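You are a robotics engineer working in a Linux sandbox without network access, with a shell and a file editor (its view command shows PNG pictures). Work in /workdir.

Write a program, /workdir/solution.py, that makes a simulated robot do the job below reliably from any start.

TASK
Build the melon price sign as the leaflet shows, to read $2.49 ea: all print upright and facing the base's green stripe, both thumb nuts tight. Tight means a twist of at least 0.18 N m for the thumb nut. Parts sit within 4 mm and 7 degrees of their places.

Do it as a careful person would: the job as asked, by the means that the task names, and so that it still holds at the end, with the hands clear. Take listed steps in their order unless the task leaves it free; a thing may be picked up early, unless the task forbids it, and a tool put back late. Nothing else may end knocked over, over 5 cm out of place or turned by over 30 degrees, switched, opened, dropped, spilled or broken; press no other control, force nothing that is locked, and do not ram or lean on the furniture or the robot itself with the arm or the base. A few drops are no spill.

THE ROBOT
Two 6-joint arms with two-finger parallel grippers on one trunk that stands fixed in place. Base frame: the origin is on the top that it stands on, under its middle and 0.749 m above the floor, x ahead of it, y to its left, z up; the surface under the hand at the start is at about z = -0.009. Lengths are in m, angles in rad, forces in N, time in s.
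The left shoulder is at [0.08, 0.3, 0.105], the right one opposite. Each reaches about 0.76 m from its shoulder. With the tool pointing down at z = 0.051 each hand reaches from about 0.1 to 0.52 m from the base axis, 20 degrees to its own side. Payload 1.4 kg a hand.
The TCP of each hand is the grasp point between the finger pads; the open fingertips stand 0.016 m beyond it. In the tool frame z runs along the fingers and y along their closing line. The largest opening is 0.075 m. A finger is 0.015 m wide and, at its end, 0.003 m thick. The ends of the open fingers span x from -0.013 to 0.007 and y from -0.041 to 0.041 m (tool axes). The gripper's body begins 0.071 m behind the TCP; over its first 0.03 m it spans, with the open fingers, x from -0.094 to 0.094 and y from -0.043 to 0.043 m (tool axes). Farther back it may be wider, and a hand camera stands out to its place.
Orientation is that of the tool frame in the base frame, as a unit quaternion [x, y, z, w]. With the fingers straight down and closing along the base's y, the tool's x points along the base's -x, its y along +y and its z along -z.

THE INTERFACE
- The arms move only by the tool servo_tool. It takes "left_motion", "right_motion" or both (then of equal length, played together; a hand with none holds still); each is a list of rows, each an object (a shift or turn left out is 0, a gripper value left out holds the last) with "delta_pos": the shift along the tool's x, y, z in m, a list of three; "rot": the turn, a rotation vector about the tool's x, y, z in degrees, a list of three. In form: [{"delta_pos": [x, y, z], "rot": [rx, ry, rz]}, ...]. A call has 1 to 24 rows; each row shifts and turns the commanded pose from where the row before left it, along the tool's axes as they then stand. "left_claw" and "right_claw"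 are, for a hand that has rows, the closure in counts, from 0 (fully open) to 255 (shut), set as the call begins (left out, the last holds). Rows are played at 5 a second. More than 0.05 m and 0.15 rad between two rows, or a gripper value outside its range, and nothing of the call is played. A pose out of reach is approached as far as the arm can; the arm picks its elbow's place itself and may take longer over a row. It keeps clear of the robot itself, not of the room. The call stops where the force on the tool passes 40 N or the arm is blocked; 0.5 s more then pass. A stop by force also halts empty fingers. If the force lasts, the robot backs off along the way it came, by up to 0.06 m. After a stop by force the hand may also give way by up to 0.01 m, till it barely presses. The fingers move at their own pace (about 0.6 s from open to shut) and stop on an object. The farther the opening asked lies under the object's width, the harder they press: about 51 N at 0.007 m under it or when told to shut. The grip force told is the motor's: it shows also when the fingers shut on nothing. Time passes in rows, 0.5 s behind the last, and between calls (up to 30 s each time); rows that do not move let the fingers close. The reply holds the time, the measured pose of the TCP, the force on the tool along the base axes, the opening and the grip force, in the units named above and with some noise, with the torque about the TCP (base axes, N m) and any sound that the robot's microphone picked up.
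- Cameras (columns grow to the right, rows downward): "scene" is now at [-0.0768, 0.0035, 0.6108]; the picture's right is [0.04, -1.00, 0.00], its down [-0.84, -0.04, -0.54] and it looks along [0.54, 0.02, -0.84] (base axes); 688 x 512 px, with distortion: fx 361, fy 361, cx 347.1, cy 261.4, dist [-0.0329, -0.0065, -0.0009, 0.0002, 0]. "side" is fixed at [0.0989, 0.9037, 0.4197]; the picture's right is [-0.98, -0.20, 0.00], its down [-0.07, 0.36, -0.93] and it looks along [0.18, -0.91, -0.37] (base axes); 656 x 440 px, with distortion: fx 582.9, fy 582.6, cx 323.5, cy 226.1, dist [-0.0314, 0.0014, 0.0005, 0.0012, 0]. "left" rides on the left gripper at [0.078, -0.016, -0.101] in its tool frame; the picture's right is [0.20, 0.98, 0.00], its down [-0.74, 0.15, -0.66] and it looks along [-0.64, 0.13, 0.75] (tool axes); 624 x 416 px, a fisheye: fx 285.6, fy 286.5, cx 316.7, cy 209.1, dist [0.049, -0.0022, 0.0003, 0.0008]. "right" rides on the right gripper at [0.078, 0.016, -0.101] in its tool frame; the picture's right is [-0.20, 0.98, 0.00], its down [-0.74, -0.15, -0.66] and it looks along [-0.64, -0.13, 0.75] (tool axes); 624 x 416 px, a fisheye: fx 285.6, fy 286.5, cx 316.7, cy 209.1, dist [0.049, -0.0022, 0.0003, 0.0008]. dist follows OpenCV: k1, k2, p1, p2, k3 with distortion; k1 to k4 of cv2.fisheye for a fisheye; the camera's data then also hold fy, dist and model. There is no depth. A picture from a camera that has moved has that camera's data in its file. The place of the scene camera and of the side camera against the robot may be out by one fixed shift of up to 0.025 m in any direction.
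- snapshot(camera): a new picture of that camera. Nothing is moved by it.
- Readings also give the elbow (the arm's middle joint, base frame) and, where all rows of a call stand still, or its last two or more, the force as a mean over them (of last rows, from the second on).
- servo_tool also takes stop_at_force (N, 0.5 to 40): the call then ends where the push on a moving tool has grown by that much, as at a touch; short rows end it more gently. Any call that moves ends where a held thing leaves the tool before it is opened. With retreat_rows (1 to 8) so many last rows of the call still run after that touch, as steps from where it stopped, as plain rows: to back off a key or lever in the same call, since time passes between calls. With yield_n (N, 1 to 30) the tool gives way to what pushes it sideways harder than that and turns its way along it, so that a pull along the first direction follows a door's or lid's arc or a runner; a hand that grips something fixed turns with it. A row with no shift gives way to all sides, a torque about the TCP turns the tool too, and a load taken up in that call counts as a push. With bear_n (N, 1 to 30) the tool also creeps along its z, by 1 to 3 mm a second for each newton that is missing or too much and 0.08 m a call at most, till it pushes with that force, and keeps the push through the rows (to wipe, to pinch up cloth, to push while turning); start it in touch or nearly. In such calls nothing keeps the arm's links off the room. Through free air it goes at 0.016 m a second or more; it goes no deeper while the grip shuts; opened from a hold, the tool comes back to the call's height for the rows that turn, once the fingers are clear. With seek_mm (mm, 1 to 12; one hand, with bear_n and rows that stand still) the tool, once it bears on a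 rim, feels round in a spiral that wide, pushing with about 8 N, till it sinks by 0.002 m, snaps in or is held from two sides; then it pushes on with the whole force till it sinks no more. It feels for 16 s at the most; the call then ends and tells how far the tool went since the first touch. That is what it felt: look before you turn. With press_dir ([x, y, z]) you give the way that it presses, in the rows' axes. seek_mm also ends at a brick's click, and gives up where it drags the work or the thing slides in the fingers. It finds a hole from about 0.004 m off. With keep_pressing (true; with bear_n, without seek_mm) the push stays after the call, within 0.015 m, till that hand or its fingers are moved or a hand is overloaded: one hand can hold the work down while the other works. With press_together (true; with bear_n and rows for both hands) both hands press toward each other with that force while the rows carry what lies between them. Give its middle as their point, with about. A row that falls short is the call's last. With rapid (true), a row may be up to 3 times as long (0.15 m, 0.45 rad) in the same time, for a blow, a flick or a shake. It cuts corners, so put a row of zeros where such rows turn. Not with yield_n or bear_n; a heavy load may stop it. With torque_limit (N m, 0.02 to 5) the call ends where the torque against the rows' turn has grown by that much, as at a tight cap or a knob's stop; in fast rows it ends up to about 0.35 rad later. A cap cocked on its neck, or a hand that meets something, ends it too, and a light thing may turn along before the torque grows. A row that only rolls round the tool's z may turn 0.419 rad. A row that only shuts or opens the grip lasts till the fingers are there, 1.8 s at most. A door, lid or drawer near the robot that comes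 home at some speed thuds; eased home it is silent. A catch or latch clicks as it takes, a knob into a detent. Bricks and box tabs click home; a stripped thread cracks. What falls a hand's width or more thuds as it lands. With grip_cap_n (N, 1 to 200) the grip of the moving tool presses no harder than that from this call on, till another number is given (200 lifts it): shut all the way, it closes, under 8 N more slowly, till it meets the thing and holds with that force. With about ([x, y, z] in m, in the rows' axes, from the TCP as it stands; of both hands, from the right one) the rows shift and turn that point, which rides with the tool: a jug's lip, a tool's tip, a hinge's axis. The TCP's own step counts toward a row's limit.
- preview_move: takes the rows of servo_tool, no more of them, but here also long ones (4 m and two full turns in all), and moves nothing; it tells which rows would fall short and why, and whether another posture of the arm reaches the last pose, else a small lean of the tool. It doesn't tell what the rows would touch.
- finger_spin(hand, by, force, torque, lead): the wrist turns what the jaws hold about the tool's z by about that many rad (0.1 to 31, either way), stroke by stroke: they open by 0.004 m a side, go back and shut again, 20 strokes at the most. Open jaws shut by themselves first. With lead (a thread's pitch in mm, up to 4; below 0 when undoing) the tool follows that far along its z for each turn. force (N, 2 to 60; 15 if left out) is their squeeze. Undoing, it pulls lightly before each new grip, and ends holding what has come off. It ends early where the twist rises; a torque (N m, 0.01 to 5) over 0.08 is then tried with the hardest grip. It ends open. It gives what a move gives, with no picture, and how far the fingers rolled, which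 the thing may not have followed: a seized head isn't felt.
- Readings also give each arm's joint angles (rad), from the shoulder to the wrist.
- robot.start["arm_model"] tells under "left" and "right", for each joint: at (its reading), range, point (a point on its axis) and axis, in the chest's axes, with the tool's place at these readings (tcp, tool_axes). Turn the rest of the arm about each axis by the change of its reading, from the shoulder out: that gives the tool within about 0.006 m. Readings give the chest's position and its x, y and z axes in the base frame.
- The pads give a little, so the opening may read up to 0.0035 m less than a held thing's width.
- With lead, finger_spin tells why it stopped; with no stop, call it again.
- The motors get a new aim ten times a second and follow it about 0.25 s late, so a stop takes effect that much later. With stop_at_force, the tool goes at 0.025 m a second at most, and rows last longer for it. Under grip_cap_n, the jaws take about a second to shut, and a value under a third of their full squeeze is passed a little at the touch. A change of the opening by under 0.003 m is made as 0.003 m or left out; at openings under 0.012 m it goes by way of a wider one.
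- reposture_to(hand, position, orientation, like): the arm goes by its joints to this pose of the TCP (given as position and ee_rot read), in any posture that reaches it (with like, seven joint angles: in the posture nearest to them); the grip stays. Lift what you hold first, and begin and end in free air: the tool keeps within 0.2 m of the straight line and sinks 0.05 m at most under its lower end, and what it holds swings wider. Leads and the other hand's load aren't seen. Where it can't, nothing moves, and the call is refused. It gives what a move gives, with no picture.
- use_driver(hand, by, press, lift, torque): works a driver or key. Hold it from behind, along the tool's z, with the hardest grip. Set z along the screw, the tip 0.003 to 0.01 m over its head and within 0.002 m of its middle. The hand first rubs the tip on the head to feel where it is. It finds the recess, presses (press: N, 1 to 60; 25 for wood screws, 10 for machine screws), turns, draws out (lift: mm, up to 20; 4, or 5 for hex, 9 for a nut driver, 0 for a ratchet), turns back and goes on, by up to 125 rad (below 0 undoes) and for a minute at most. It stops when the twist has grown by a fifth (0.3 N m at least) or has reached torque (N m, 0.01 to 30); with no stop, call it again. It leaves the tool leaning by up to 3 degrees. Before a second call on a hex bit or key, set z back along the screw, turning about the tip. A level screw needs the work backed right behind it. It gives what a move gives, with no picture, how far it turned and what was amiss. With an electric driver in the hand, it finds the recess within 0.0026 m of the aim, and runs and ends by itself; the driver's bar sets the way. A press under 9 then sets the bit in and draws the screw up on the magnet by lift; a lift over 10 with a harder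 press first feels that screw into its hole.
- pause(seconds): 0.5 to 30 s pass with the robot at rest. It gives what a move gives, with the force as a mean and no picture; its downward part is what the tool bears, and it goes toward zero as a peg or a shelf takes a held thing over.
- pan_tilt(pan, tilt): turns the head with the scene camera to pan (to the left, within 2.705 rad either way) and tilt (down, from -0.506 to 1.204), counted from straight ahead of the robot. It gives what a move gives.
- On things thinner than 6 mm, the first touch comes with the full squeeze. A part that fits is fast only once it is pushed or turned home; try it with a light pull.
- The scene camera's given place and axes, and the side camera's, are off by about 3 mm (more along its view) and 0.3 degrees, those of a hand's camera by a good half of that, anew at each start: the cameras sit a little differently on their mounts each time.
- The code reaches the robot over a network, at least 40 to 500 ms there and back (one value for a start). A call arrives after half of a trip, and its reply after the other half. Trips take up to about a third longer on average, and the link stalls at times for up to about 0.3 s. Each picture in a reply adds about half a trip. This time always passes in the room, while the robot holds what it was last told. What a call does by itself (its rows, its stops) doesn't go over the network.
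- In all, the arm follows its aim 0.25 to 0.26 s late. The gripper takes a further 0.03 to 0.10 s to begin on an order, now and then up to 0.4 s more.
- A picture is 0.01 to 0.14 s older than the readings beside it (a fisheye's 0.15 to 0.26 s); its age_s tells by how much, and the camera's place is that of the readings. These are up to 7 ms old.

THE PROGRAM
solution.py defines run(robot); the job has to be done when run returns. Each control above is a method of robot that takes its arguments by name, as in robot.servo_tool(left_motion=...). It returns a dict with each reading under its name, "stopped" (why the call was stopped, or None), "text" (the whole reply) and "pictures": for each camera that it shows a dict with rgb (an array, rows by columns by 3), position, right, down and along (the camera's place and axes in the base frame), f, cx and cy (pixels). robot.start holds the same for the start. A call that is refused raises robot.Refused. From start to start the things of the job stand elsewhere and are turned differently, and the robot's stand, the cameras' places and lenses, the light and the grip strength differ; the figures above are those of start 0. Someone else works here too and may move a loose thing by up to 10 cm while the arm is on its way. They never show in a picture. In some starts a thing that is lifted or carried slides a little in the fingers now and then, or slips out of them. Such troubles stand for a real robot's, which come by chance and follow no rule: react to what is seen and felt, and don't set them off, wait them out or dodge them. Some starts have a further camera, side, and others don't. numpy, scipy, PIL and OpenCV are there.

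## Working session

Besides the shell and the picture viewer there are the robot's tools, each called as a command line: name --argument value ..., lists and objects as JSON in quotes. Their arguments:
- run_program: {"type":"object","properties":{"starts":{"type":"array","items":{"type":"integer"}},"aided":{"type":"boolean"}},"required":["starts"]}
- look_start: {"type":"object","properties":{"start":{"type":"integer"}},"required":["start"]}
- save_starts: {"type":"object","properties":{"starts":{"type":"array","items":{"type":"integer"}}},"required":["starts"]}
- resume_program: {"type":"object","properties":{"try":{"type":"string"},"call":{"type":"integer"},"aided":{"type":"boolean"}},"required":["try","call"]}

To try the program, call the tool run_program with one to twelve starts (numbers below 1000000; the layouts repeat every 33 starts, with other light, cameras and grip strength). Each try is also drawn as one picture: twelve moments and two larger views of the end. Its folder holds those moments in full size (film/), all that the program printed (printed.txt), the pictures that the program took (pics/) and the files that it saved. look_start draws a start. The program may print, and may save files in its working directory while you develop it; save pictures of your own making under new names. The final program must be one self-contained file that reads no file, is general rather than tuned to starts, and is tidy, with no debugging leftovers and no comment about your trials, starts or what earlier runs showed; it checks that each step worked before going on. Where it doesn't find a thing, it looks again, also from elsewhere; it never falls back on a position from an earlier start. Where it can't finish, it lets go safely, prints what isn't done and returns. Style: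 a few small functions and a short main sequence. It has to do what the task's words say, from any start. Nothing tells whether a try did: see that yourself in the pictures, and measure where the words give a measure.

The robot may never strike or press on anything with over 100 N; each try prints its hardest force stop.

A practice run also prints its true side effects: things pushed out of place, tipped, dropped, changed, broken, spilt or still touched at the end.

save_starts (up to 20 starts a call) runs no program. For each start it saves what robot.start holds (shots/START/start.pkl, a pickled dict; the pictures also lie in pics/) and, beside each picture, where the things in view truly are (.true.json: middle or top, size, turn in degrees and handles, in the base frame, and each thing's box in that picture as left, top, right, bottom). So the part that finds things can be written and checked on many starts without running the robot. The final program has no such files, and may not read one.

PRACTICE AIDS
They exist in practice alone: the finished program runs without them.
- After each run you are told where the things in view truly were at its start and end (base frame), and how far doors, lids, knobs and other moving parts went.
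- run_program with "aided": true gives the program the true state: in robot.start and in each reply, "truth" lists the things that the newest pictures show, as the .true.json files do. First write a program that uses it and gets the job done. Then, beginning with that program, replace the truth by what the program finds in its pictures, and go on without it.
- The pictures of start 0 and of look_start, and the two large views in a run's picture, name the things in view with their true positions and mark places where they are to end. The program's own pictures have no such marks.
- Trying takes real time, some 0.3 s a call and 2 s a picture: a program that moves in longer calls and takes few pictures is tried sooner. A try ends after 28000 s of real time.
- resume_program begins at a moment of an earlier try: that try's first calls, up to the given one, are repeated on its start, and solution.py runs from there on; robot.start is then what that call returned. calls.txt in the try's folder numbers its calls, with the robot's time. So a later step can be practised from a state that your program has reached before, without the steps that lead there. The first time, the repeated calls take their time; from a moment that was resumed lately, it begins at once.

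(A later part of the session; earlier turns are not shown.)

```bash
cd /workdir && cat src/h_task.py dev/hooks.py dev/m1.py mk.sh
```

```text
# ---------------------------------------------------------------- taking and handing over

def take_hold(arm, part, grasp, width):
    """Goes to the part, closes in on it by sight and grips it."""
    open_to(arm, width + SPARE)
    standoff = STANDOFFS[first_possible(arm, part.pose() @ grasp @ STANDOFFS)]
    travel(arm, arm.joints(part.pose() @ grasp @ standoff))
    for _ in range(2):
        look(arm)
        settle(arm, lambda: part.pose() @ grasp @ standoff, .002)
    steer(arm, part.pose() @ grasp @ STANDOFFS[-1])
    look(arm)
    settle(arm, lambda: part.pose() @ grasp)
    arm.grip(0, wait=4)
    note('GRIP', arm.opening * 1000)
    if not max(.001, width - .006) < arm.opening < width + .002:
        let_go(arm, width)
        raise Setback(f'the {part.name} is not between the fingers')
    slip = untwist(inv(arm.pose()) @ part.pose() @ grasp) * [1, 0, 1, 0, 1, 0]
    part.attach(arm, twist(slip) @ inv(grasp), doubt([1, .5, 1], [.7, 1.2, .7], grasp))


def pick(arm, part, grasp, width):
    make_way(arm.other(), [arm.joints(part.pose() @ grasp @ STANDOFF)])
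    take_hold(arm, part, grasp, width)
    for T in (shift(z=.008) @ arm.pose(), above(arm, arm.pose(), .018, LIFT)):
        steer(arm, T, pace=.15)
    look(arm)


def hand_over(arm, part, grasp, width):
    """The arm takes the part out of the other hand."""
    giver, places = arm.other(), np.vstack([meeting_places(arm.cell) for _ in range(3)])
    hold, openings = places @ inv(part.local()), np.full(len(places), width + SPARE)
    cost = strain(Room(arm, [part], []), [(places @ grasp, openings), (places @ grasp @ STANDOFF, openings)])
    cost += strain(Room(giver, postures=[]), [(hold, openings), (hold @ STANDOFF, openings)])
    places, hold, cost = (a[np.isfinite(cost)] for a in (places, hold, cost))
    if not len(places):
        raise Setback(f'no place to hand over the {part.name}')
    gap = np.minimum(Room(giver, postures=[]).clearance(giver.joints(hold), giver.opening, True),
                     Room(arm, [part], []).clearance(arm.joints(places @ grasp @ STANDOFF), width + SPARE))
    cost += (np.maximum(.05 - gap, 0) / .015) ** 2 + .3 * norm(giver.joints(hold) - giver.q, axis=1)
    meeting = giver.joints(hold[np.argmin(cost)])
    make_way(arm, [meeting])
    travel(giver, meeting)
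    look(giver)
    take_hold(arm, part, grasp, width)
    let_go(giver, giver.opening)
    look(arm)


def let_go(arm, width):
    arm.grip(width + SPARE, wait=3)
    steer(arm, arm.pose() @ STANDOFFS[first_possible(arm, arm.pose() @ STANDOFFS)])


def put_down(arm):
    """Sets the held part on a free patch of the table, if possible where both arms reach it."""
    cell, part, room = arm.cell, arm.held(), Room(arm, postures=[])
    x, y, yaw = cell.random.uniform([.14, -.5, -PI], [.5, .5, PI], (3000, 3)).T
    spots = cell.table.pose() @ shift(x, y) @ turn('z', yaw)
    tools, openings = spots @ inv(part.local()), np.full(len(spots), arm.opening + SPARE)
    cost = strain(room, [(shift(z=z) @ tools, openings) for z in (.004, LIFT)])
    room.poses, room.halves = room.poses[1:], room.halves[1:]
    space = room.gaps(apply(spots, part.shape.points), 0).min(1)
    cost += np.where(space > .015, .3 / np.clip(space, .015, .1), np.inf)
    cost += sum(40 * np.maximum(np.hypot(x - .06, y - .3 * s) - .42, 0) for s in SIDE.values())
    if not np.isfinite(cost.min()):
        raise Setback(f'no room to put down the {part.name}')
    spot, tool = spots[np.argmin(cost)], tools[np.argmin(cost)]
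    make_way(arm.other(), [arm.joints(tool)])
    travel(arm, arm.joints(shift(z=LIFT) @ tool))
    settle(arm, lambda: shift(z=.006) @ tool, .002)
    steer(arm, shift(z=-.003) @ tool, pace=.1)
    part.attach(cell.table, inv(cell.table.pose()) @ spot, doubt([3, 3, 0], [0, 0, 2]))
    let_go(arm, arm.opening)
    look(arm)


def fetch(cell, job):
    """Gets the part into the hand that can seat it."""
    for _ in range(8):
        (arm, *grip), *rest = plan(cell, job)
        if job.part.parent is not arm:
            pick(arm, job.part, *grip)
        elif not rest:
            return arm
        elif rest[0] is cell.table:
            job.relays += 1
            put_down(arm)
        else:
            hand_over(arm.other(), job.part, *rest[0][1:])
    raise Setback(f'no hand can seat the {job.part.name}')


# ---------------------------------------------------------------- seating

class Job:
    """A part and its way in: marks are where its two ends enter, as (thing, x, z); depth is how far it then sinks."""

    def __init__(self, part, marks, half, depth, rise=.02, turns=(0,)):
        self.part, self.marks, self.half, self.depth, self.rise, self.turns = part, marks, half, depth, rise, turns
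        self.turn, self.long, self.cameras, self.chain, self.relays = 0, half > .1, [], [], 0

    def mouth(self, end=0):
        """The frame where the end -1 or 1 of the part, or its middle, enters."""
        frames = [host.pose() @ shift(x, 0, z) for host, x, z in self.marks]
        a, b = (T[:3, 3] for T in frames)
        y = np.cross(frames[0][:3, 2] + frames[1][:3, 2], b - a)
        axes = np.transpose([b - a, y, np.cross(b - a, y)])
        T = shift(*(a + b + end * (b - a)) / 2)
        T[:3, :3] = axes / norm(axes, axis=0)
        return T

    def seat(self):
        return self.mouth() @ shift(z=-self.depth)

    def way(self):
        """Poses that the hand has to take the part through."""
        swings = [turn('z', a) @ shift(z=z) for a in (-.6, .6) for z in (0, self.depth)] * (self.part.shape is NUT)
        return self.seat() @ np.array([np.eye(4), *swings, shift(z=self.depth + .009), shift(z=self.depth + self.rise)])

    def foot(self, end=0):
        return turn('z', -self.turn) @ shift(end * self.half)

    def miss(self, end=0):
        """Where that end of the part is against its mouth."""
        return (inv(self.mouth(end)) @ self.part.pose() @ self.foot(end))[:3, 3]

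    def tool(self, offset, end=0):
        """The tool pose that holds that end at an offset from its mouth."""
        return self.mouth(end) @ offset @ inv(self.part.local() @ self.foot(end))


def watch(job):
    """Looks at the part and its seat, both of which may have given a little."""
    arm = job.part.parent
    job.part.loosen(doubt([.1, 0, .1], [.05, .3 if job.long else .1, .05], inv(job.part.local())))
    shake(arm.cell)
    for camera in job.cameras:
        look(camera)
    note('   ..', job.miss(-1) * 1000, job.miss(1) * 1000, arm.cell.last[arm.hand + '_contact_force'], 'sd',
         1000 * np.sqrt(np.diag((lambda Q: Q @ arm.cell.belief.cov @ Q.T)(wanted(job)))))


def shake(cell):
    """The parts of the sign sit loosely and may have rocked."""
    for thing in cell.family(cell.things['base']):
        thing.loosen(doubt([.05, .05, 0], [0, 0, .02]) if thing.shape is BASE else
                     doubt(.05, [1 if thing.shape is TILE else .2, .2 if thing.shape is POST else .05, .05]))


def wanted(job):
    rows = []
    for end, (host, _, _) in zip((-1, 1), job.marks):
        point = job.mouth(end)[:3, 3]
        rows.append(job.mouth()[:3, :3].T @ (point_sway(job.part, point) - point_sway(host, point)))
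    return np.vstack(rows)


def call_watcher(arm, job):
    """Brings the other camera to watch the part go in."""
    postures = [arm.q] + [arm.joints(job.tool(shift(z=z)) @ back) for z in (0, -job.depth) for back in (np.eye(4), STANDOFF)]
    things = [job.part] + arm.cell.family(job.marks[0][0])
    if take_view(arm.other(), things, job.mouth()[:3, 3], wanted(job) * np.tile([.7, 1, .5], 2)[:, None], postures):
        job.cameras.append(arm.other())


def enter(arm, job, end=0, slant=np.eye(4)):
    """Lines an end of the part up over its mouth and lowers it; tells whether it went in."""
    def hover(height):
        steer(arm, job.tool(shift(z=height) @ slant, end))
        learn(arm, job.tool(shift(z=height if height > .002 else job.miss(end)[2]) @ slant, end))

    def astray():
        return max(np.abs((job.miss(e) - slant[:3, 3])[:2] * [.4 if end else 1, 1]).max() for e in ([end] if end else [-1, 1]))

    for attempt in range(4):
        for _ in range(3):
            hover(.003)
            if astray() < .0006:
                break
        watch(job)
        if astray() < .0008:
            break
    height = min(job.miss(end)[2], .003)
    while job.miss(end)[2] > -.003:
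        if job.miss(end)[2] - height > (.004 if end else .007):
            return False
        height -= .002
        note('down', height * 1000)
        hover(height)
        watch(job)
    return True


def push_home(arm, job):
    height = job.miss()[2]
    while job.miss()[2] - height < .007 and height > -job.depth - .012:
        height = min(height, job.miss()[2]) - (.012 if height > .02 - job.depth else .004)
        steer(arm, job.tool(shift(z=height)), pace=.15)
        note('push', height * 1000, job.miss() * 1000)
        if job.long:
            watch(job)
    watch(job)
    return job.miss()[2] < .003 - job.depth


def bring(arm, job):
    make_way(arm.other(), [arm.joints(job.tool(shift(z=z))) for z in (0, job.rise)])
    travel(arm, arm.joints(above(arm, job.tool(np.eye(4)), .01, job.rise)))
    job.cameras = [arm]
    watch(job)
    settle(arm, lambda: above(arm, job.tool(np.eye(4)), .01, job.rise), .002)
    first = int(np.sign((inv(job.mouth()) @ arm.camera.pose())[0, 3]))
    steps = [(end, shift(-.002 * end * (job.part.shape is not BAR)) @ turn('y', .052 * first)) for end in (first, -first)]
    steps = steps if job.long else [(0, np.eye(4))]
    steer(arm, job.tool(shift(z=.009) @ steps[0][1], steps[0][0]), pace=.2)
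    call_watcher(arm, job)
    watch(job)
    return steps


def seat(arm, job):
    for step in bring(arm, job):
        note('STEP', step[:1])
        if not any(enter(arm, job, *step) for _ in range(4)):
            raise Setback(f'the {job.part.name} does not go in')
    if not push_home(arm, job):
        raise Setback(f'the {job.part.name} sticks')
    host = job.marks[0][0].root() if job.long else job.marks[0][0]
    job.part.attach(host, inv(host.pose()) @ job.seat(), doubt(1, 1))
    job.turn = 0
    let_go(arm, arm.opening)
    for _ in range(9):
        shake(arm.cell)
    for camera in job.cameras:
        look(camera)
    note('SITS', job.miss(-1) * 1000, job.miss(1) * 1000)


def jobs_of(things):
    base, bar, posts = things['base'], things['cross bar'], [things['post 1'], things['post 2']]

    def into(name, host, x, half, depth, **options):
        return Job(things[name], [(host, x + end * half, host.shape.size[2]) for end in (-1, 1)], abs(half), depth, **options)

    jobs = [into(f'tile {sign}', base, .041 * (i - 2), .018, .012, rise=.07) for i, sign in enumerate(['$', '2.', '4', '9', 'ea'])]
    jobs += [into('post 1', base, -.116, .012, .019, rise=.07), into('post 2', base, .116, -.012, .019, rise=.07)]
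    jobs += [Job(things[name], [(post, .0057, .143) for post in posts], .1103, depth, rise=.03)
             for name, depth in (('origin strip', .0665), ('name panel', .049))]
    jobs += [Job(bar, [(post, STUD * MM, .166) for post in posts], .119, .023, turns=(0, PI))]
    jobs += [Job(things[f'nut {i + 1}'], [(post, STUD * MM + x, .166) for x in (-MM, MM)], MM, .011,
                 turns=np.radians(range(0, 360, 30))) for i, post in enumerate(posts)]
    return jobs + [into('melon topper', bar, -.045, .012, .009), into('star topper', bar, .045, .012, .009)]


SURVEY = [(.25, -1), (-.4, -1), (-1.05, -1), (-.5, 0), (.25, 0), (.9, 1), (.25, 1)]


def raise_arms(cell):
    for arm in cell.arms:
        arm.drive([np.r_[arm.q[0], .1, 1.2, 1.45, 0, 0], PARK])


def calibrate_camera(arm):
    """Places the camera against its own open fingers."""
    photo, fingers = Photo(arm), Frame(arm.cell.belief, arm, np.eye(4), doubt(.2, .2))
    photo.covers, fingers.shape = [], OPEN_FINGERS
    photo.match([fingers], least=.6)


def survey(cell):
    """Takes pictures of the whole table from above with both hands."""
    photos = []
    for arm in cell.arms:
        s = SIDE[arm.hand]
        for pan, roll in SURVEY:
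            arm.drive([np.array([s * pan, -.3, 1.45, 1.48, -.15 * s * roll, 1.57 * s * roll])])
            photos.append(Photo(arm))
        arm.drive([PARK])
    return photos


# ---- development hooks
import pickle, time
np.set_printoptions(precision=1, suppress=True, linewidth=200)
LOG = open('log.txt', 'w'); CELL = []; NPIC = [0]; TRUTH = {}
def note(*a):
    print('%4.0f' % (CELL[0].last['time'] if CELL else 0), *[('%.2f' % x if isinstance(x, float) else x) for x in a], file=LOG, flush=True)
_read = Cell.read
def read_(self, reply):
    self.last = reply; CELL[:] = [self]; _read(self, reply)
Cell.read = read_
def freeze(cell):
    names = {id(a): a.hand for a in cell.arms}; names.update({id(t): n for n, t in cell.things.items()}); names[id(cell.table)] = 'table'
    shapes = {id(v): k for k, v in globals().items() if isinstance(v, Shape)}
    return dict(mean=cell.belief.mean.copy(), cov=cell.belief.cov.astype(np.float64), time=cell.last['time'], calls=cell.robot.calls,
        things=[(n, shapes[id(t.shape)], names[id(t.parent)], t.rest, t.at) for n, t in cell.things.items()],
        arms=[{k: getattr(a, k) for k in ('q', 'lash', 'bias', 'aim', 'bend', 'opening')} | dict(mount=a.camera.rest) for a in cell.arms])
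class Spy:
    def __init__(s, robot): s.r, s.start, s.Refused, s.calls = robot, robot.start, robot.Refused, 0
    def __getattr__(s, name):
        def call(**kw):
            r = getattr(s.r, name)(**kw); s.calls += 1
            if r.get('stopped'): note('STOP', r['stopped'])
            for l in r.get('text', '').split('\n'):
                if 'sound' in l or 'heard' in l: note(l)
            if name == 'snapshot':
                NPIC[0] += 1
                for t in r.get('truth', []): TRUTH[t['name']] = t
                with open('shots.pkl', 'ab') as f: pickle.dump((kw['camera'], freeze(CELL[0]), r.get('truth')), f)
            return r
        return call
_look = look
def look(arm, *a, **k):
    before = arm.pose(); t = time.process_time(); p = _look(arm, *a, **k)
    note('  pic', NPIC[0], arm.hand[0], untwist(inv(before) @ arm.pose())[:3] * 1000, ' '.join('%s:%d/%d' % (x.name.replace(' ', '')[-7:], p.found[x], p.expected[x]) for x in p.expected if p.expected[x] > 9 and (p.share(x) < .5 or x.parent in arm.cell.arms or x.name == 'base')))
    return p
_plan = plan
def plan(cell, job):
    t = time.process_time(); c = _plan(cell, job)
    note('PLAN', job.part.name, 'call', cell.robot.calls, [(a.hand, (G @ PAD)[[0, 2], 3].round(3).tolist(), round(np.degrees(np.arctan2(G[2, 0], -G[2, 2])))) for a, G, w in c[:1 if c[-1] is cell.table else 9]] + [('T', 0, '')] * (c[-1] is cell.table), time.process_time() - t)
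    return c
def from_truth(cell):
    by = collections.defaultdict(list)
    for t in cell.robot.start['truth']: by[t['name']].append(shift(*t['centre'][:2]) @ turn('z', np.radians(t['yaw'])))
    flat = doubt([6, 6, 0], [0, 0, 1.5])
    add = lambda n, s, T: Thing(cell, n, s, cell.table, T, flat)
    add('base', BASE, by['sign base'][0]); add('cross bar', BAR, by['cross bar'][0])
    for i in (1, 2): add(f'nut {i}', NUT, by['thumb nut'][i - 1])
    h = add('tile holder', TILE_HOLDER, by['dollar tile'][0] @ shift(.027, .035))
    for i, n in enumerate('9 $ 7 2. 5 ea 4 3.'.split()):
        Thing(cell, 'tile ' + n, TILE, h, shift((i % 4 - 1.5) * .054, *((-.035, .006) if i < 4 else (.035, .038))), doubt(.3, .5))
    h = add('post holder', POST_HOLDER, by['star topper'][0] @ shift(-.028))
    for n, s, x, z in (('post 1', POST, -.102, .005), ('post 2', POST, -.042, .005), ('star topper', STAR, .028, .015), ('melon topper', MELON, .11, .015)):
        Thing(cell, n, s, h, shift(x, 0, z), doubt(.4, .3))
    h = add('panel holder', PANEL_HOLDER, by['name panel'][0] @ shift(0, -.025))
    Thing(cell, 'name panel', PANEL, h, shift(0, .025, .004), doubt(.4, .3))
    S = by['origin strip'][0]
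    if norm((inv(h.local()) @ S)[:2, 3] - [0, -.025]) < .006: Thing(cell, 'origin strip', STRIP, h, shift(0, -.025, .008), doubt(.4, .3))
    else: add('origin strip', STRIP, S)
def dev_survey(cell):
    [calibrate_camera(a) for a in cell.arms]; raise_arms(cell); photos = survey(cell); align_cameras(photos); from_truth(cell)
    for p in photos:
        with p: p.match_all()
    note('survey', [round(sum(p.found.values()) / (1 + sum(p.expected.values())), 2).item() for p in photos if p.expected])
    t = TRUTH.get('leaflet'); note(t)
    if t: Thing(cell, 'leaflet', LEAFLET, cell.table, shift(*t['centre'][:2]) @ turn('z', np.radians(t['yaw'])) @ shift(0, -.096), doubt([10, 10, 0], [0, 0, 2]))
def begin(robot):
    st = {k: v for k, v in robot.start.items()}; pickle.dump(st, open('start.pkl', 'wb'))
    cell = Cell(Spy(robot)); cell.read(robot.start); return cell
def resume(robot, run, pic):
    """Goes on from the belief saved with a picture of an earlier try."""
    f = open(f'/workdir/runs/{run}/shots.pkl', 'rb')
    for _ in range(pic): _, st, _ = pickle.load(f)
    now = robot.start; spy = Spy(robot); spy.start = pickle.load(open(f'/workdir/runs/{run}/start.pkl', 'rb')); pickle.dump(spy.start, open('start.pkl', 'wb'))
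    cell = Cell(spy); by = {a.hand: a for a in cell.arms}; by['table'] = cell.table; spy.calls = st['calls']
    for n, s, p, rest, at in st['things']: by[n] = Thing(cell, n, globals()[s], None, rest, doubt(0, 0)); by[n].at = at
    for n, s, p, rest, at in st['things']: by[n].parent = by[p]
    for a, d in zip(cell.arms, st['arms']): a.__dict__.update(d); a.camera.rest = d['mount']
    cell.belief.mean, cell.belief.cov = st['mean'], st['cov']; cell.read(robot.pause(seconds=.5))
    return cell
def swing_range(arm, job):
    angles, room = np.radians(np.arange(-70, 71, 5)), Room(arm, [job.part])
    q = [arm.joints(job.tool(shift(z=z) @ turn('z', angles))) for z in (.003, -job.depth)]
    blocked = np.any([(slack(some) < .04) | (room.clearance(some, .04) < .001) for some in q], 0)
    return max(angles[blocked & (angles < 0)], default=-1.3) + .09, min(angles[blocked & (angles > 0)], default=1.3) - .09
def swing(arm, centre, grasp, angles, pace=1, **options):
    q = arm.joints(centre @ turn('z', np.linspace(*angles, int(abs(angles[1] - angles[0]) / .12 / pace) + 2)) @ grasp)
    try: arm.drive(np.clip(q[1:] + lead(arm, np.diff(q, axis=0)), LOW, HIGH), **options)
    except Setback as e: return str(e)
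def nuts_truth(cell):
    f = open('shots.pkl', 'rb')
    while f.peek(1): t = pickle.load(f)[2]
    return [(x['centre'], x['yaw'], x['tilt']) for x in t if x['name'] == 'thumb nut' and x['centre'][2] > .1 or x['name'] == 'sign base']
def nut_test(arm, job):
    cell, nut = arm.cell, job.part
    bring(arm, job)
    for _ in range(3):
        steer(arm, job.tool(shift(z=.003))); learn(arm, job.tool(shift(z=.003))); watch(job)
    for h in (.001, -.001, -.003, -.005, -.007):
        steer(arm, job.tool(shift(z=h))); learn(arm, job.tool(shift(z=job.miss()[2]))); watch(job); note('H', h * 1000, nuts_truth(cell))
    low, high = swing_range(arm, job); note('range', low, high)
    grasp = inv(nut.local() @ job.foot()); post = job.marks[0][0]; a = 0
    for k in range(45):
        centre = job.mouth() @ shift(z=job.miss()[2] - .001)
        stop = swing(arm, centre, grasp, (a, low), torque_limit=.3)
        note('STROKE', k, stop, job.miss() * 1000, cell.last[arm.hand + '_contact_force'], cell.last[arm.hand + '_wrist_torque'], arm.opening * 1000)
        a = untwist(inv(centre) @ arm.pose() @ inv(grasp))[5]
        if k < 2: watch(job); note(nuts_truth(cell))
        nut.attach(post, shift(STUD * MM, 0, .166 + job.miss()[2]), doubt([.5, .5, 1], [1, 1, 0]))
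        arm.grip(.04, wait=2); swing(arm, centre, grasp, (a, high)); a = high
        for _ in range(9): shake(cell)
        watch(job); note(nuts_truth(cell))
        settle(arm, lambda: job.mouth() @ shift(z=job.miss()[2]) @ turn('z', high) @ grasp, .0015, 2)
        arm.grip(0, wait=3)
        if arm.opening < .015: return note('lost')
        nut.attach(arm, inv(arm.pose()) @ nut.pose(), doubt(1, 1))
def run(robot):
    import traceback
    cell = begin(robot); dev_survey(cell); J = jobs_of(cell.things)
    for job in J[:2] + J[5:]:
        try: (nut_test if job.part.shape is NUT else seat)(fetch(cell, job), job)
        except Exception as e: print(job.part.name, e); note(traceback.format_exc()); return
cat /workdir/src/*.py /workdir/dev/hooks.py /workdir/dev/$1.py > /workdir/solution.py
```

run_program --starts '[20,0,29,8,6]' --aided true

```text
start 20: the program ran to its end; ended at 422 s after 405 calls; force stops 0; side effects: sign post1 is still touched; picture: runs/015_start20/film.png
truly, at the start (base frame, m): sign base middle [0.293, -0.047, 0.005], turned -104.0 degrees; nine tile middle [0.196, 0.352, 0.033], turned -77.0 degrees; dollar tile middle [0.208, 0.299, 0.033], turned -77.0 degrees; two tile middle [0.232, 0.194, 0.033], turned -77.0 degrees; each tile middle [0.276, 0.315, 0.065], turned -77.0 degrees; four tile middle [0.288, 0.262, 0.065], turned -77.0 degrees; grooved post middle [0.445, 0.318, 0.081], turned -88.0 degrees; grooved post middle [0.447, 0.258, 0.081], turned -88.0 degrees; origin strip middle [0.449, -0.247, 0.002], turned 104.0 degrees; name panel middle [0.259, -0.404, 0.021], turned -108.0 degrees; cross bar middle [0.364, -0.41, -0.001], turned -95.0 degrees; melon topper middle [0.451, 0.106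, 0.03], turned -88.0 degrees; star topper middle [0.449, 0.188, 0.042], turned -88.0 degrees; thumb nut middle [0.158, 0.043, 0.001], turned -63.0 degrees; thumb nut middle [0.149, -0.102, 0.001], turned -176.0 degrees; three tile middle [0.3, 0.209, 0.065], turned -77.0 degrees
truly, at the end (base frame, m): sign base middle [0.293, -0.047, 0.005], turned -104.0 degrees; nine tile middle [0.196, 0.352, 0.033], turned -77.0 degrees; dollar tile middle [0.313, 0.033, 0.039], turned -104.0 degrees; two tile middle [0.305, -0.007, 0.039], turned -104.0 degrees; each tile middle [0.276, 0.315, 0.065], turned -77.0 degrees; four tile middle [0.288, 0.262, 0.065], turned -77.0 degrees; grooved post middle [0.321, 0.065, 0.081], turned -104.0 degrees; grooved post middle [0.266, -0.165, 0.125], turned 73.0 degrees; origin strip middle [0.449, -0.247, 0.002], turned 104.0 degrees; name panel middle [0.259, -0.404, 0.021], turned -108.0 degrees; cross bar middle [0.364, -0.41, -0.001], turned -95.0 degrees; melon topper middle [0.25, 0.017, 0.054], turned 103.0 degrees; star topper middle [0.413, -0.111, -0.005], turned -69.0 degrees; thumb nut middle [0.158, 0.043, 0.001], turned -63.0 degrees; thumb nut middle [0.149, -0.102, 0.001], turned -176.0 degrees; post holder middle [0.275, -0.09, 0.029], turned 103.0 degrees
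post 2 the post 2 does not go in

start 0: the program ran to its end; ended at 408 s after 289 calls; force stops 0; side effects: none; picture: runs/015_start0/film.png
truly, at the start (base frame, m): sign base middle [0.295, -0.009, 0.003], turned 85.0 degrees; nine tile middle [0.243, 0.394, 0.031], turned -103.0 degrees; dollar tile middle [0.231, 0.341, 0.031], turned -103.0 degrees; two tile middle [0.206, 0.236, 0.031], turned -103.0 degrees; each tile middle [0.299, 0.325, 0.063], turned -103.0 degrees; four tile middle [0.287, 0.273, 0.063], turned -103.0 degrees; grooved post middle [0.497, 0.311, 0.079], turned -106.0 degrees; grooved post middle [0.48, 0.253, 0.079], turned -106.0 degrees; origin strip middle [0.418, -0.369, 0.0], turned -92.0 degrees; name panel middle [0.343, -0.301, 0.018], turned -81.0 degrees; cross bar middle [0.54, -0.326, -0.003], turned 104.0 degrees; melon topper middle [0.437, 0.107, 0.028], turned -106.0 degrees; star topper middle [0.46, 0.186, 0.039], turned -106.0 degrees; thumb nut middle [0.161, -0.209, -0.002], turned -155.0 degrees; thumb nut middle [0.399, -0.043, -0.002], turned 59.0 degrees; five tile middle [0.311, 0.378, 0.063], turned -103.0 degrees
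truly, at the end (base frame, m): sign base middle [0.295, -0.009, 0.003], turned 85.0 degrees; nine tile middle [0.243, 0.394, 0.031], turned -103.0 degrees; dollar tile middle [0.285, -0.09, 0.037], turned 85.0 degrees; two tile middle [0.291, -0.05, 0.037], turned 85.0 degrees; each tile middle [0.299, 0.325, 0.063], turned -103.0 degrees; four tile middle [0.287, 0.273, 0.063], turned -103.0 degrees; grooved post middle [0.497, 0.311, 0.079], turned -106.0 degrees; grooved post middle [0.48, 0.253, 0.079], turned -106.0 degrees; origin strip middle [0.418, -0.369, 0.0], turned -92.0 degrees; name panel middle [0.343, -0.301, 0.018], turned -81.0 degrees; cross bar middle [0.54, -0.326, -0.003], turned 104.0 degrees; melon topper middle [0.437, 0.107, 0.028], turned -106.0 degrees; star topper middle [0.46, 0.186, 0.039], turned -106.0 degrees; thumb nut middle [0.161, -0.209, -0.002], turned -155.0 degrees; thumb nut middle [0.399, -0.043, -0.002], turned 59.0 degrees; panel holder middle [0.318, -0.305, -0.002], turned -81.0 degrees
post 1 the post 1 is not between the fingers

start 29: the program ran to its end; ended at 220 s after 140 calls; force stops 0; side effects: none; picture: runs/015_start29/film.png
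truly, at the start (base frame, m): sign base middle [0.263, -0.046, 0.003], turned 87.0 degrees; nine tile middle [0.236, 0.323, 0.031], turned -76.0 degrees; dollar tile middle [0.249, 0.27, 0.031], turned -76.0 degrees; two tile middle [0.274, 0.165, 0.031], turned -76.0 degrees; each tile middle [0.317, 0.287, 0.063], turned -76.0 degrees; four tile middle [0.329, 0.234, 0.063], turned -76.0 degrees; grooved post middle [0.495, 0.372, 0.079], turned -108.0 degrees; grooved post middle [0.476, 0.315, 0.079], turned -108.0 degrees; origin strip middle [0.145, -0.258, 0.0], turned -99.0 degrees; name panel middle [0.299, -0.33, 0.018], turned -97.0 degrees; cross bar middle [0.506, -0.347, -0.003], turned -147.0 degrees; melon topper middle [0.428, 0.17, 0.028], turned -108.0 degrees; star topper middle [0.454, 0.248, 0.039], turned -108.0 degrees; thumb nut middle [0.406, -0.009, -0.002], turned 93.0 degrees; thumb nut middle [0.503, 0.064, -0.002], turned 96.0 degrees; five tile middle [0.304, 0.339, 0.063], turned -76.0 degrees
truly, at the end (base frame, m): sign base middle [0.263, -0.046, 0.003], turned 87.0 degrees; nine tile middle [0.236, 0.323, 0.031], turned -76.0 degrees; dollar tile middle [0.258, -0.128, 0.037], turned 87.0 degrees; two tile middle [0.274, 0.165, 0.031], turned -76.0 degrees; each tile middle [0.317, 0.287, 0.063], turned -76.0 degrees; four tile middle [0.329, 0.234, 0.063], turned -76.0 degrees; grooved post middle [0.495, 0.372, 0.079], turned -108.0 degrees; grooved post middle [0.476, 0.315, 0.079], turned -108.0 degrees; origin strip middle [0.145, -0.258, 0.0], turned -99.0 degrees; name panel middle [0.299, -0.33, 0.018], turned -97.0 degrees; cross bar middle [0.506, -0.347, -0.003], turned -147.0 degrees; melon topper middle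 [0.428, 0.17, 0.028], turned -108.0 degrees; star topper middle [0.454, 0.248, 0.039], turned -108.0 degrees; thumb nut middle [0.406, -0.009, -0.002], turned 93.0 degrees; thumb nut middle [0.503, 0.064, -0.002], turned 96.0 degrees; five tile middle [0.304, 0.339, 0.063], turned -76.0 degrees
tile 2. no free way for the right arm

start 8: the program ran to its end; ended at 576 s after 437 calls; force stops 0; side effects: sign post holder tipped; picture: runs/015_start8/film.png
truly, at the start (base frame, m): sign base middle [0.257, -0.149, 0.005], turned -87.0 degrees; nine tile middle [0.222, 0.219, 0.033], turned -91.0 degrees; dollar tile middle [0.221, 0.165, 0.033], turned -91.0 degrees; two tile middle [0.219, 0.057, 0.033], turned -91.0 degrees; each tile middle [0.291, 0.164, 0.065], turned -91.0 degrees; four tile middle [0.29, 0.11, 0.065], turned -91.0 degrees; grooved post middle [0.384, 0.15, 0.081], turned -89.0 degrees; grooved post middle [0.385, 0.09, 0.081], turned -89.0 degrees; origin strip middle [0.23, -0.484, 0.01], turned -127.0 degrees; name panel middle [0.27, -0.514, 0.02], turned -127.0 degrees; cross bar middle [0.406, -0.38, -0.001], turned -87.0 degrees; melon topper middle [0.388, -0.062, 0.03], turned -89.0 degrees; star topper middle [0.386, 0.02, 0.041], turned -89.0 degrees; thumb nut middle [0.375, -0.147, 0.0], turned 75.0 degrees; thumb nut middle [0.118, -0.124, 0.0], turned -83.0 degrees; five tile middle [0.292, 0.218, 0.065], turned -91.0 degrees
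truly, at the end (base frame, m): sign base middle [0.257, -0.149, 0.005], turned -87.0 degrees; nine tile middle [0.221, 0.22, 0.033], turned -92.0 degrees; dollar tile middle [0.253, -0.067, 0.039], turned -87.0 degrees; two tile middle [0.255, -0.107, 0.039], turned -87.0 degrees; each tile middle [0.289, 0.164, 0.065], turned -92.0 degrees; four tile middle [0.285, 0.11, 0.065], turned -92.0 degrees; grooved post middle [0.252, -0.033, 0.081], turned -87.0 degrees; grooved post middle [0.263, -0.265, 0.081], turned 93.0 degrees; origin strip middle [0.23, -0.484, 0.01], turned -127.0 degrees; name panel middle [0.27, -0.514, 0.02], turned -127.0 degrees; cross bar middle [0.406, -0.38, -0.001], turned -87.0 degrees; melon topper middle [0.467, -0.138, -0.005], turned -72.0 degrees; star topper middle [0.477, -0.017, -0.005], turned -98.0 degrees; thumb nut middle [0.375, -0.147, 0.0], turned 75.0 degrees; thumb nut middle [0.118, -0.124, 0.0], turned -83.0 degrees; three tile middle [0.285, 0.056, 0.065], turned -92.0 degrees
origin strip no grasp for the origin strip

start 6: the program ran to its end; ended at 110 s after 73 calls; force stops 0; side effects: sign dollar is still touched; picture: runs/015_start6/film.png
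truly, at the start (base frame, m): sign base middle [0.257, -0.052, 0.005], turned 93.0 degrees; nine tile middle [0.162, 0.329, 0.033], turned -88.0 degrees; dollar tile middle [0.163, 0.276, 0.033], turned -88.0 degrees; two tile middle [0.166, 0.168, 0.033], turned -88.0 degrees; each tile middle [0.233, 0.277, 0.065], turned -88.0 degrees; four tile middle [0.235, 0.223, 0.065], turned -88.0 degrees; grooved post middle [0.418, 0.285, 0.081], turned -96.0 degrees; grooved post middle [0.412, 0.226, 0.081], turned -96.0 degrees; origin strip middle [0.166, -0.395, 0.01], turned -88.0 degrees; name panel middle [0.216, -0.394, 0.02], turned -88.0 degrees; cross bar middle [0.341, -0.417, -0.001], turned 86.0 degrees; melon topper middle [0.397, 0.074, 0.03], turned -96.0 degrees; star topper middle [0.405, 0.156, 0.041], turned -96.0 degrees; thumb nut middle [0.427, -0.116, 0.0], turned 128.0 degrees; thumb nut middle [0.114, -0.147, 0.0], turned -100.0 degrees; post holder middle [0.408, 0.184, 0.005], turned -96.0 degrees
truly, at the end (base frame, m): sign base middle [0.257, -0.052, 0.005], turned 93.0 degrees; nine tile middle [0.162, 0.329, 0.033], turned -88.0 degrees; dollar tile middle [0.163, 0.277, 0.064], turned -88.0 degrees; two tile middle [0.166, 0.168, 0.033], turned -88.0 degrees; each tile middle [0.233, 0.277, 0.065], turned -88.0 degrees; four tile middle [0.235, 0.223, 0.065], turned -88.0 degrees; grooved post middle [0.418, 0.285, 0.081], turned -96.0 degrees; grooved post middle [0.412, 0.226, 0.081], turned -96.0 degrees; origin strip middle [0.166, -0.395, 0.01], turned -88.0 degrees; name panel middle [0.216, -0.394, 0.02], turned -88.0 degrees; cross bar middle [0.341, -0.417, -0.001], turned 86.0 degrees; melon topper middle [0.397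, 0.074, 0.03], turned -96.0 degrees; star topper middle [0.405, 0.156, 0.041], turned -96.0 degrees; thumb nut middle [0.114, -0.147, 0.0], turned -100.0 degrees; seven tile middle [0.165, 0.222, 0.033], turned -88.0 degrees; tile holder middle [0.199, 0.249, 0.018], turned -88.0 degrees
tile $ no free way for the right arm
```

```bash
cd /workdir && grep -n -A70 "PLAN post 1" runs/015_start20/log.txt | cut -c1-190 | head -150
```

```text
79: 200 PLAN post 1 call 177 [('left', [0.0, 0.095], -15)] 0.10
80- 210   pic 55 l [-0.4  2.7 -0.4] 
81- 213   pic 56 l [ 0.  -1.1 -0.2] 
82- 216   pic 57 l [-0.1 -0.2  0. ] 
83- 220 GRIP 23.80
84- 224   pic 58 l [ 0. -0. -0.] post1:247/270
85: 224 PLAN post 1 call 198 [('left', [0.0, 0.094], -15)] 0.08
86- 228   pic 59 l [0.3 0.1 0.1] base:199/224 post1:255/268 mepanel:6/20
87- 228    .. [ 0.2 -1.2 66.5] [ 0.2 -1.1 66.5] [-2.2, 2.5, -3.8] sd [0.2 0.3 0.2 0.2 0.3 0.2]
88- 239   pic 60 l [0.1 0.  0.3] base:165/217 post1:243/267
89- 241   pic 61 r [-0.7 -0.2  0.2] base:299/339 post1:146/171
90- 241    .. [-0.8 -1.9  7.8] [-0.8 -1.9  7.7] [2.3, -2.0, 0.4] sd [0.2 0.2 0.1 0.2 0.2 0.1]
91- 241 STEP (0,)
92- 245   pic 62 l [-0.2  0.4  0.3] base:160/214 post1:244/267
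93- 246   pic 63 r [ 0. -0. -0.] base:288/343 post1:142/175
94- 246    .. [-1.7  0.8  2.4] [-1.7  1.   2.3] [0.9, -0.8, -0.6] sd [0.2 0.2 0.1 0.2 0.2 0.1]
95- 248   pic 64 l [-0.   0.3 -0.1] base:168/224 post1:245/268
96- 250   pic 65 r [0. 0. 0.] base:284/340 post1:142/176
97- 250    .. [-0.7  0.6  2.6] [-0.7  0.5  2.6] [2.6, -2.4, -0.1] sd [0.2 0.2 0.1 0.2 0.2 0.1]
98- 250 down 0.60
99- 252   pic 66 l [-0.1 -0.1 -0.1] base:182/234 post1:247/269
100- 253   pic 67 r [0. 0. 0.] base:286/340 post1:142/172
101- 253    .. [-0.9 -0.   0.1] [-0.9 -0.   0. ] [1.8, -1.9, -0.9] sd [0.1 0.2 0.1 0.1 0.2 0.1]
102- 253 down -1.40
103- 256   pic 68 l [ 0.2  0.  -0.1] base:192/249 post1:223/248
104- 257   pic 69 r [0. 0. 0.] base:292/340 post1:132/153
105- 257    .. [-1.  -0.2 -2.7] [-1.  -0.2 -2.8] [3.6, -1.3, -0.9] sd [0.1 0.2 0.1 0.1 0.2 0.1]
106- 257 down -3.40
107- 259   pic 70 l [-0.1 -0.  -0.2] base:193/257 post1:212/246
108- 260   pic 71 r [0. 0. 0.] base:299/340 post1:126/151
109- 260    .. [-0.3  0.1 -4.2] [-0.3  0.1 -4.3] [2.5, -2.2, -1.0] sd [0.1 0.2 0.1 0.1 0.2 0.1]
110- 262 push -8.22 [-0.1  0.  -9.2]
111- 262 push -13.20 [ -0.3   0.  -12.3]
112- 263 push -17.20 [ -0.3  -0.2 -17.2]
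113- 264 push -21.20 [ -0.3   0.2 -19.1]
114- 265 push -25.20 [  0.1  -0.2 -19.4]
115- 266 push -29.20 [ -0.1   0.  -19.5]
116- 267   pic 72 l [-0.1 -0.  -0.5] base:241/313 post1:181/205
117- 268   pic 73 r [-0.  0.  0.] base:279/340 post1:103/113
118- 268    .. [ -0.    0.1 -18.9] [ -0.    0.1 -18.9] [2.7, -0.7, 7.4] sd [0.2 0.2 0.1 0.2 0.2 0.1]
119- 273   pic 74 l [ 0.4 -0.1  0.4] base:152/212
120- 274   pic 75 r [0. 0. 0.] base:298/340
121- 274 SITS [ -0.   -0.1 -18.1] [ -0.    0.2 -18.1]
122- 274 PLAN post 2 call 253 [('left', [0.0, 0.06], -35)] 0.11
123- 286   pic 76 l [ 1.5 -0.5 -0.5] 
124- 291   pic 77 l [-0.7 -0.   0.7] 
125- 295   pic 78 l [-0.9 -0.3  0.2] 
126- 300 GRIP 17.50
127- 303   pic 79 l [ 0.4  0.1 -0.1] post2:145/242 rtopper:6/64
128- 303 PLAN post 2 call 278 [('left', [0.002, 0.066], -37)] 0.08
129- 311 heard: thud
130- 314   pic 80 l [ 0.6  0.8 -0.2] post2:211/296 base:27/95
131- 314    .. [13.6  0.8 52.9] [13.5  1.1 54.8] [0.8, -0.4, -1.8] sd [1.5 0.4 0.6 1.5 0.4 0.7]
132- 325   pic 81 l [-0.7 -0.1  0.2] post2:220/297 base:27/107 mepanel:16/37
133- 327   pic 82 r [-0.6  0.  -0.3] base:85/186 post2:151/216 tholder:3/14
134- 327    .. [-7.  -3.6 24. ] [-7.  -3.7 24.1] [1.3, -2.0, 1.0] sd [0.5 0.5 0.2 0.5 0.5 0.2]
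135- 327 STEP (0,)
136- 331   pic 83 l [-0.8  1.1 -0.9] post2:212/298 base:25/105 mepanel:15/37
137- 333   pic 84 r [-0.1 -0.   0.1] post2:149/201 base:91/187 tholder:2/12
138- 333    .. [-7.6 -4.2 24.9] [-7.6 -4.3 23.8] [1.2, 0.7, 9.2] sd [0.6 0.6 0.2 0.6 0.6 0.2]
139- 337   pic 85 l [-0.6  0.  -0.1] post2:200/286 base:25/104 mepanel:17/39
140- 339   pic 86 r [-0. -0.  0.] post2:155/201 base:89/187 tholder:2/12
141- 339    .. [-8.  -4.2 24.7] [-8.1 -4.3 23.7] [-1.1, 0.6, 7.4] sd [0.6 0.7 0.2 0.6 0.7 0.2]
142- 343   pic 87 l [-0.4 -0.2 -0.1] post2:197/264 base:25/104 mepanel:16/38
143- 345   pic 88 r [-0. -0.  0.] post2:155/201 base:89/187 tholder:3/11
144- 345    .. [-8.2 -4.2 24.7] [-8.2 -4.3 23.8] [0.4, 1.0, 7.7] sd [0.7 0.7 0.2 0.7 0.7 0.2]
145- 349   pic 89 l [ 0.2  0.1 -0. ] post2:201/265 base:26/104 mepanel:16/39
146- 350   pic 90 r [-0.  -0.   0.1] post2:160/204 base:91/186 tholder:1/10
147- 350    .. [-8.1 -4.1 24.8] [-8.2 -4.3 23.8] [0.6, 0.8, 8.9] sd [0.7 0.8 0.2 0.7 0.8 0.2]
148- 355   pic 91 l [ 0.  -0.1  0.1] post2:203/265 base:23/102 mepanel:17/40
149- 356   pic 92 r [-0. -0.  0.] post2:177/203 base:92/186 tholder:3/10
150- 356    .. [-8.2 -4.1 24.9] [-8.3 -4.3 23.8] [1.0, 0.8, 9.0] sd [0.8 0.8 0.2 0.8 0.8 0.2]
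151- 361   pic 93 l [-0.3 -0.1  0.1] post2:198/265 base:23/102 mepanel:16/39
152- 363   pic 94 r [-0. -0.  0.] post2:169/207 base:88/186 tholder:2/10
153- 363    .. [-8.3 -4.1 24.8] [-8.3 -4.3 23.7] [-1.3, 2.9, 7.8] sd [0.8 0.9 0.2 0.8 0.9 0.2]
154- 367   pic 95 l [ 0.1 -0.   0.5] post2:209/265 base:23/103 mepanel:17/40
155- 369   pic 96 r [-0. -0.  0.] post2:173/203 base:91/186 tholder:2/10
```

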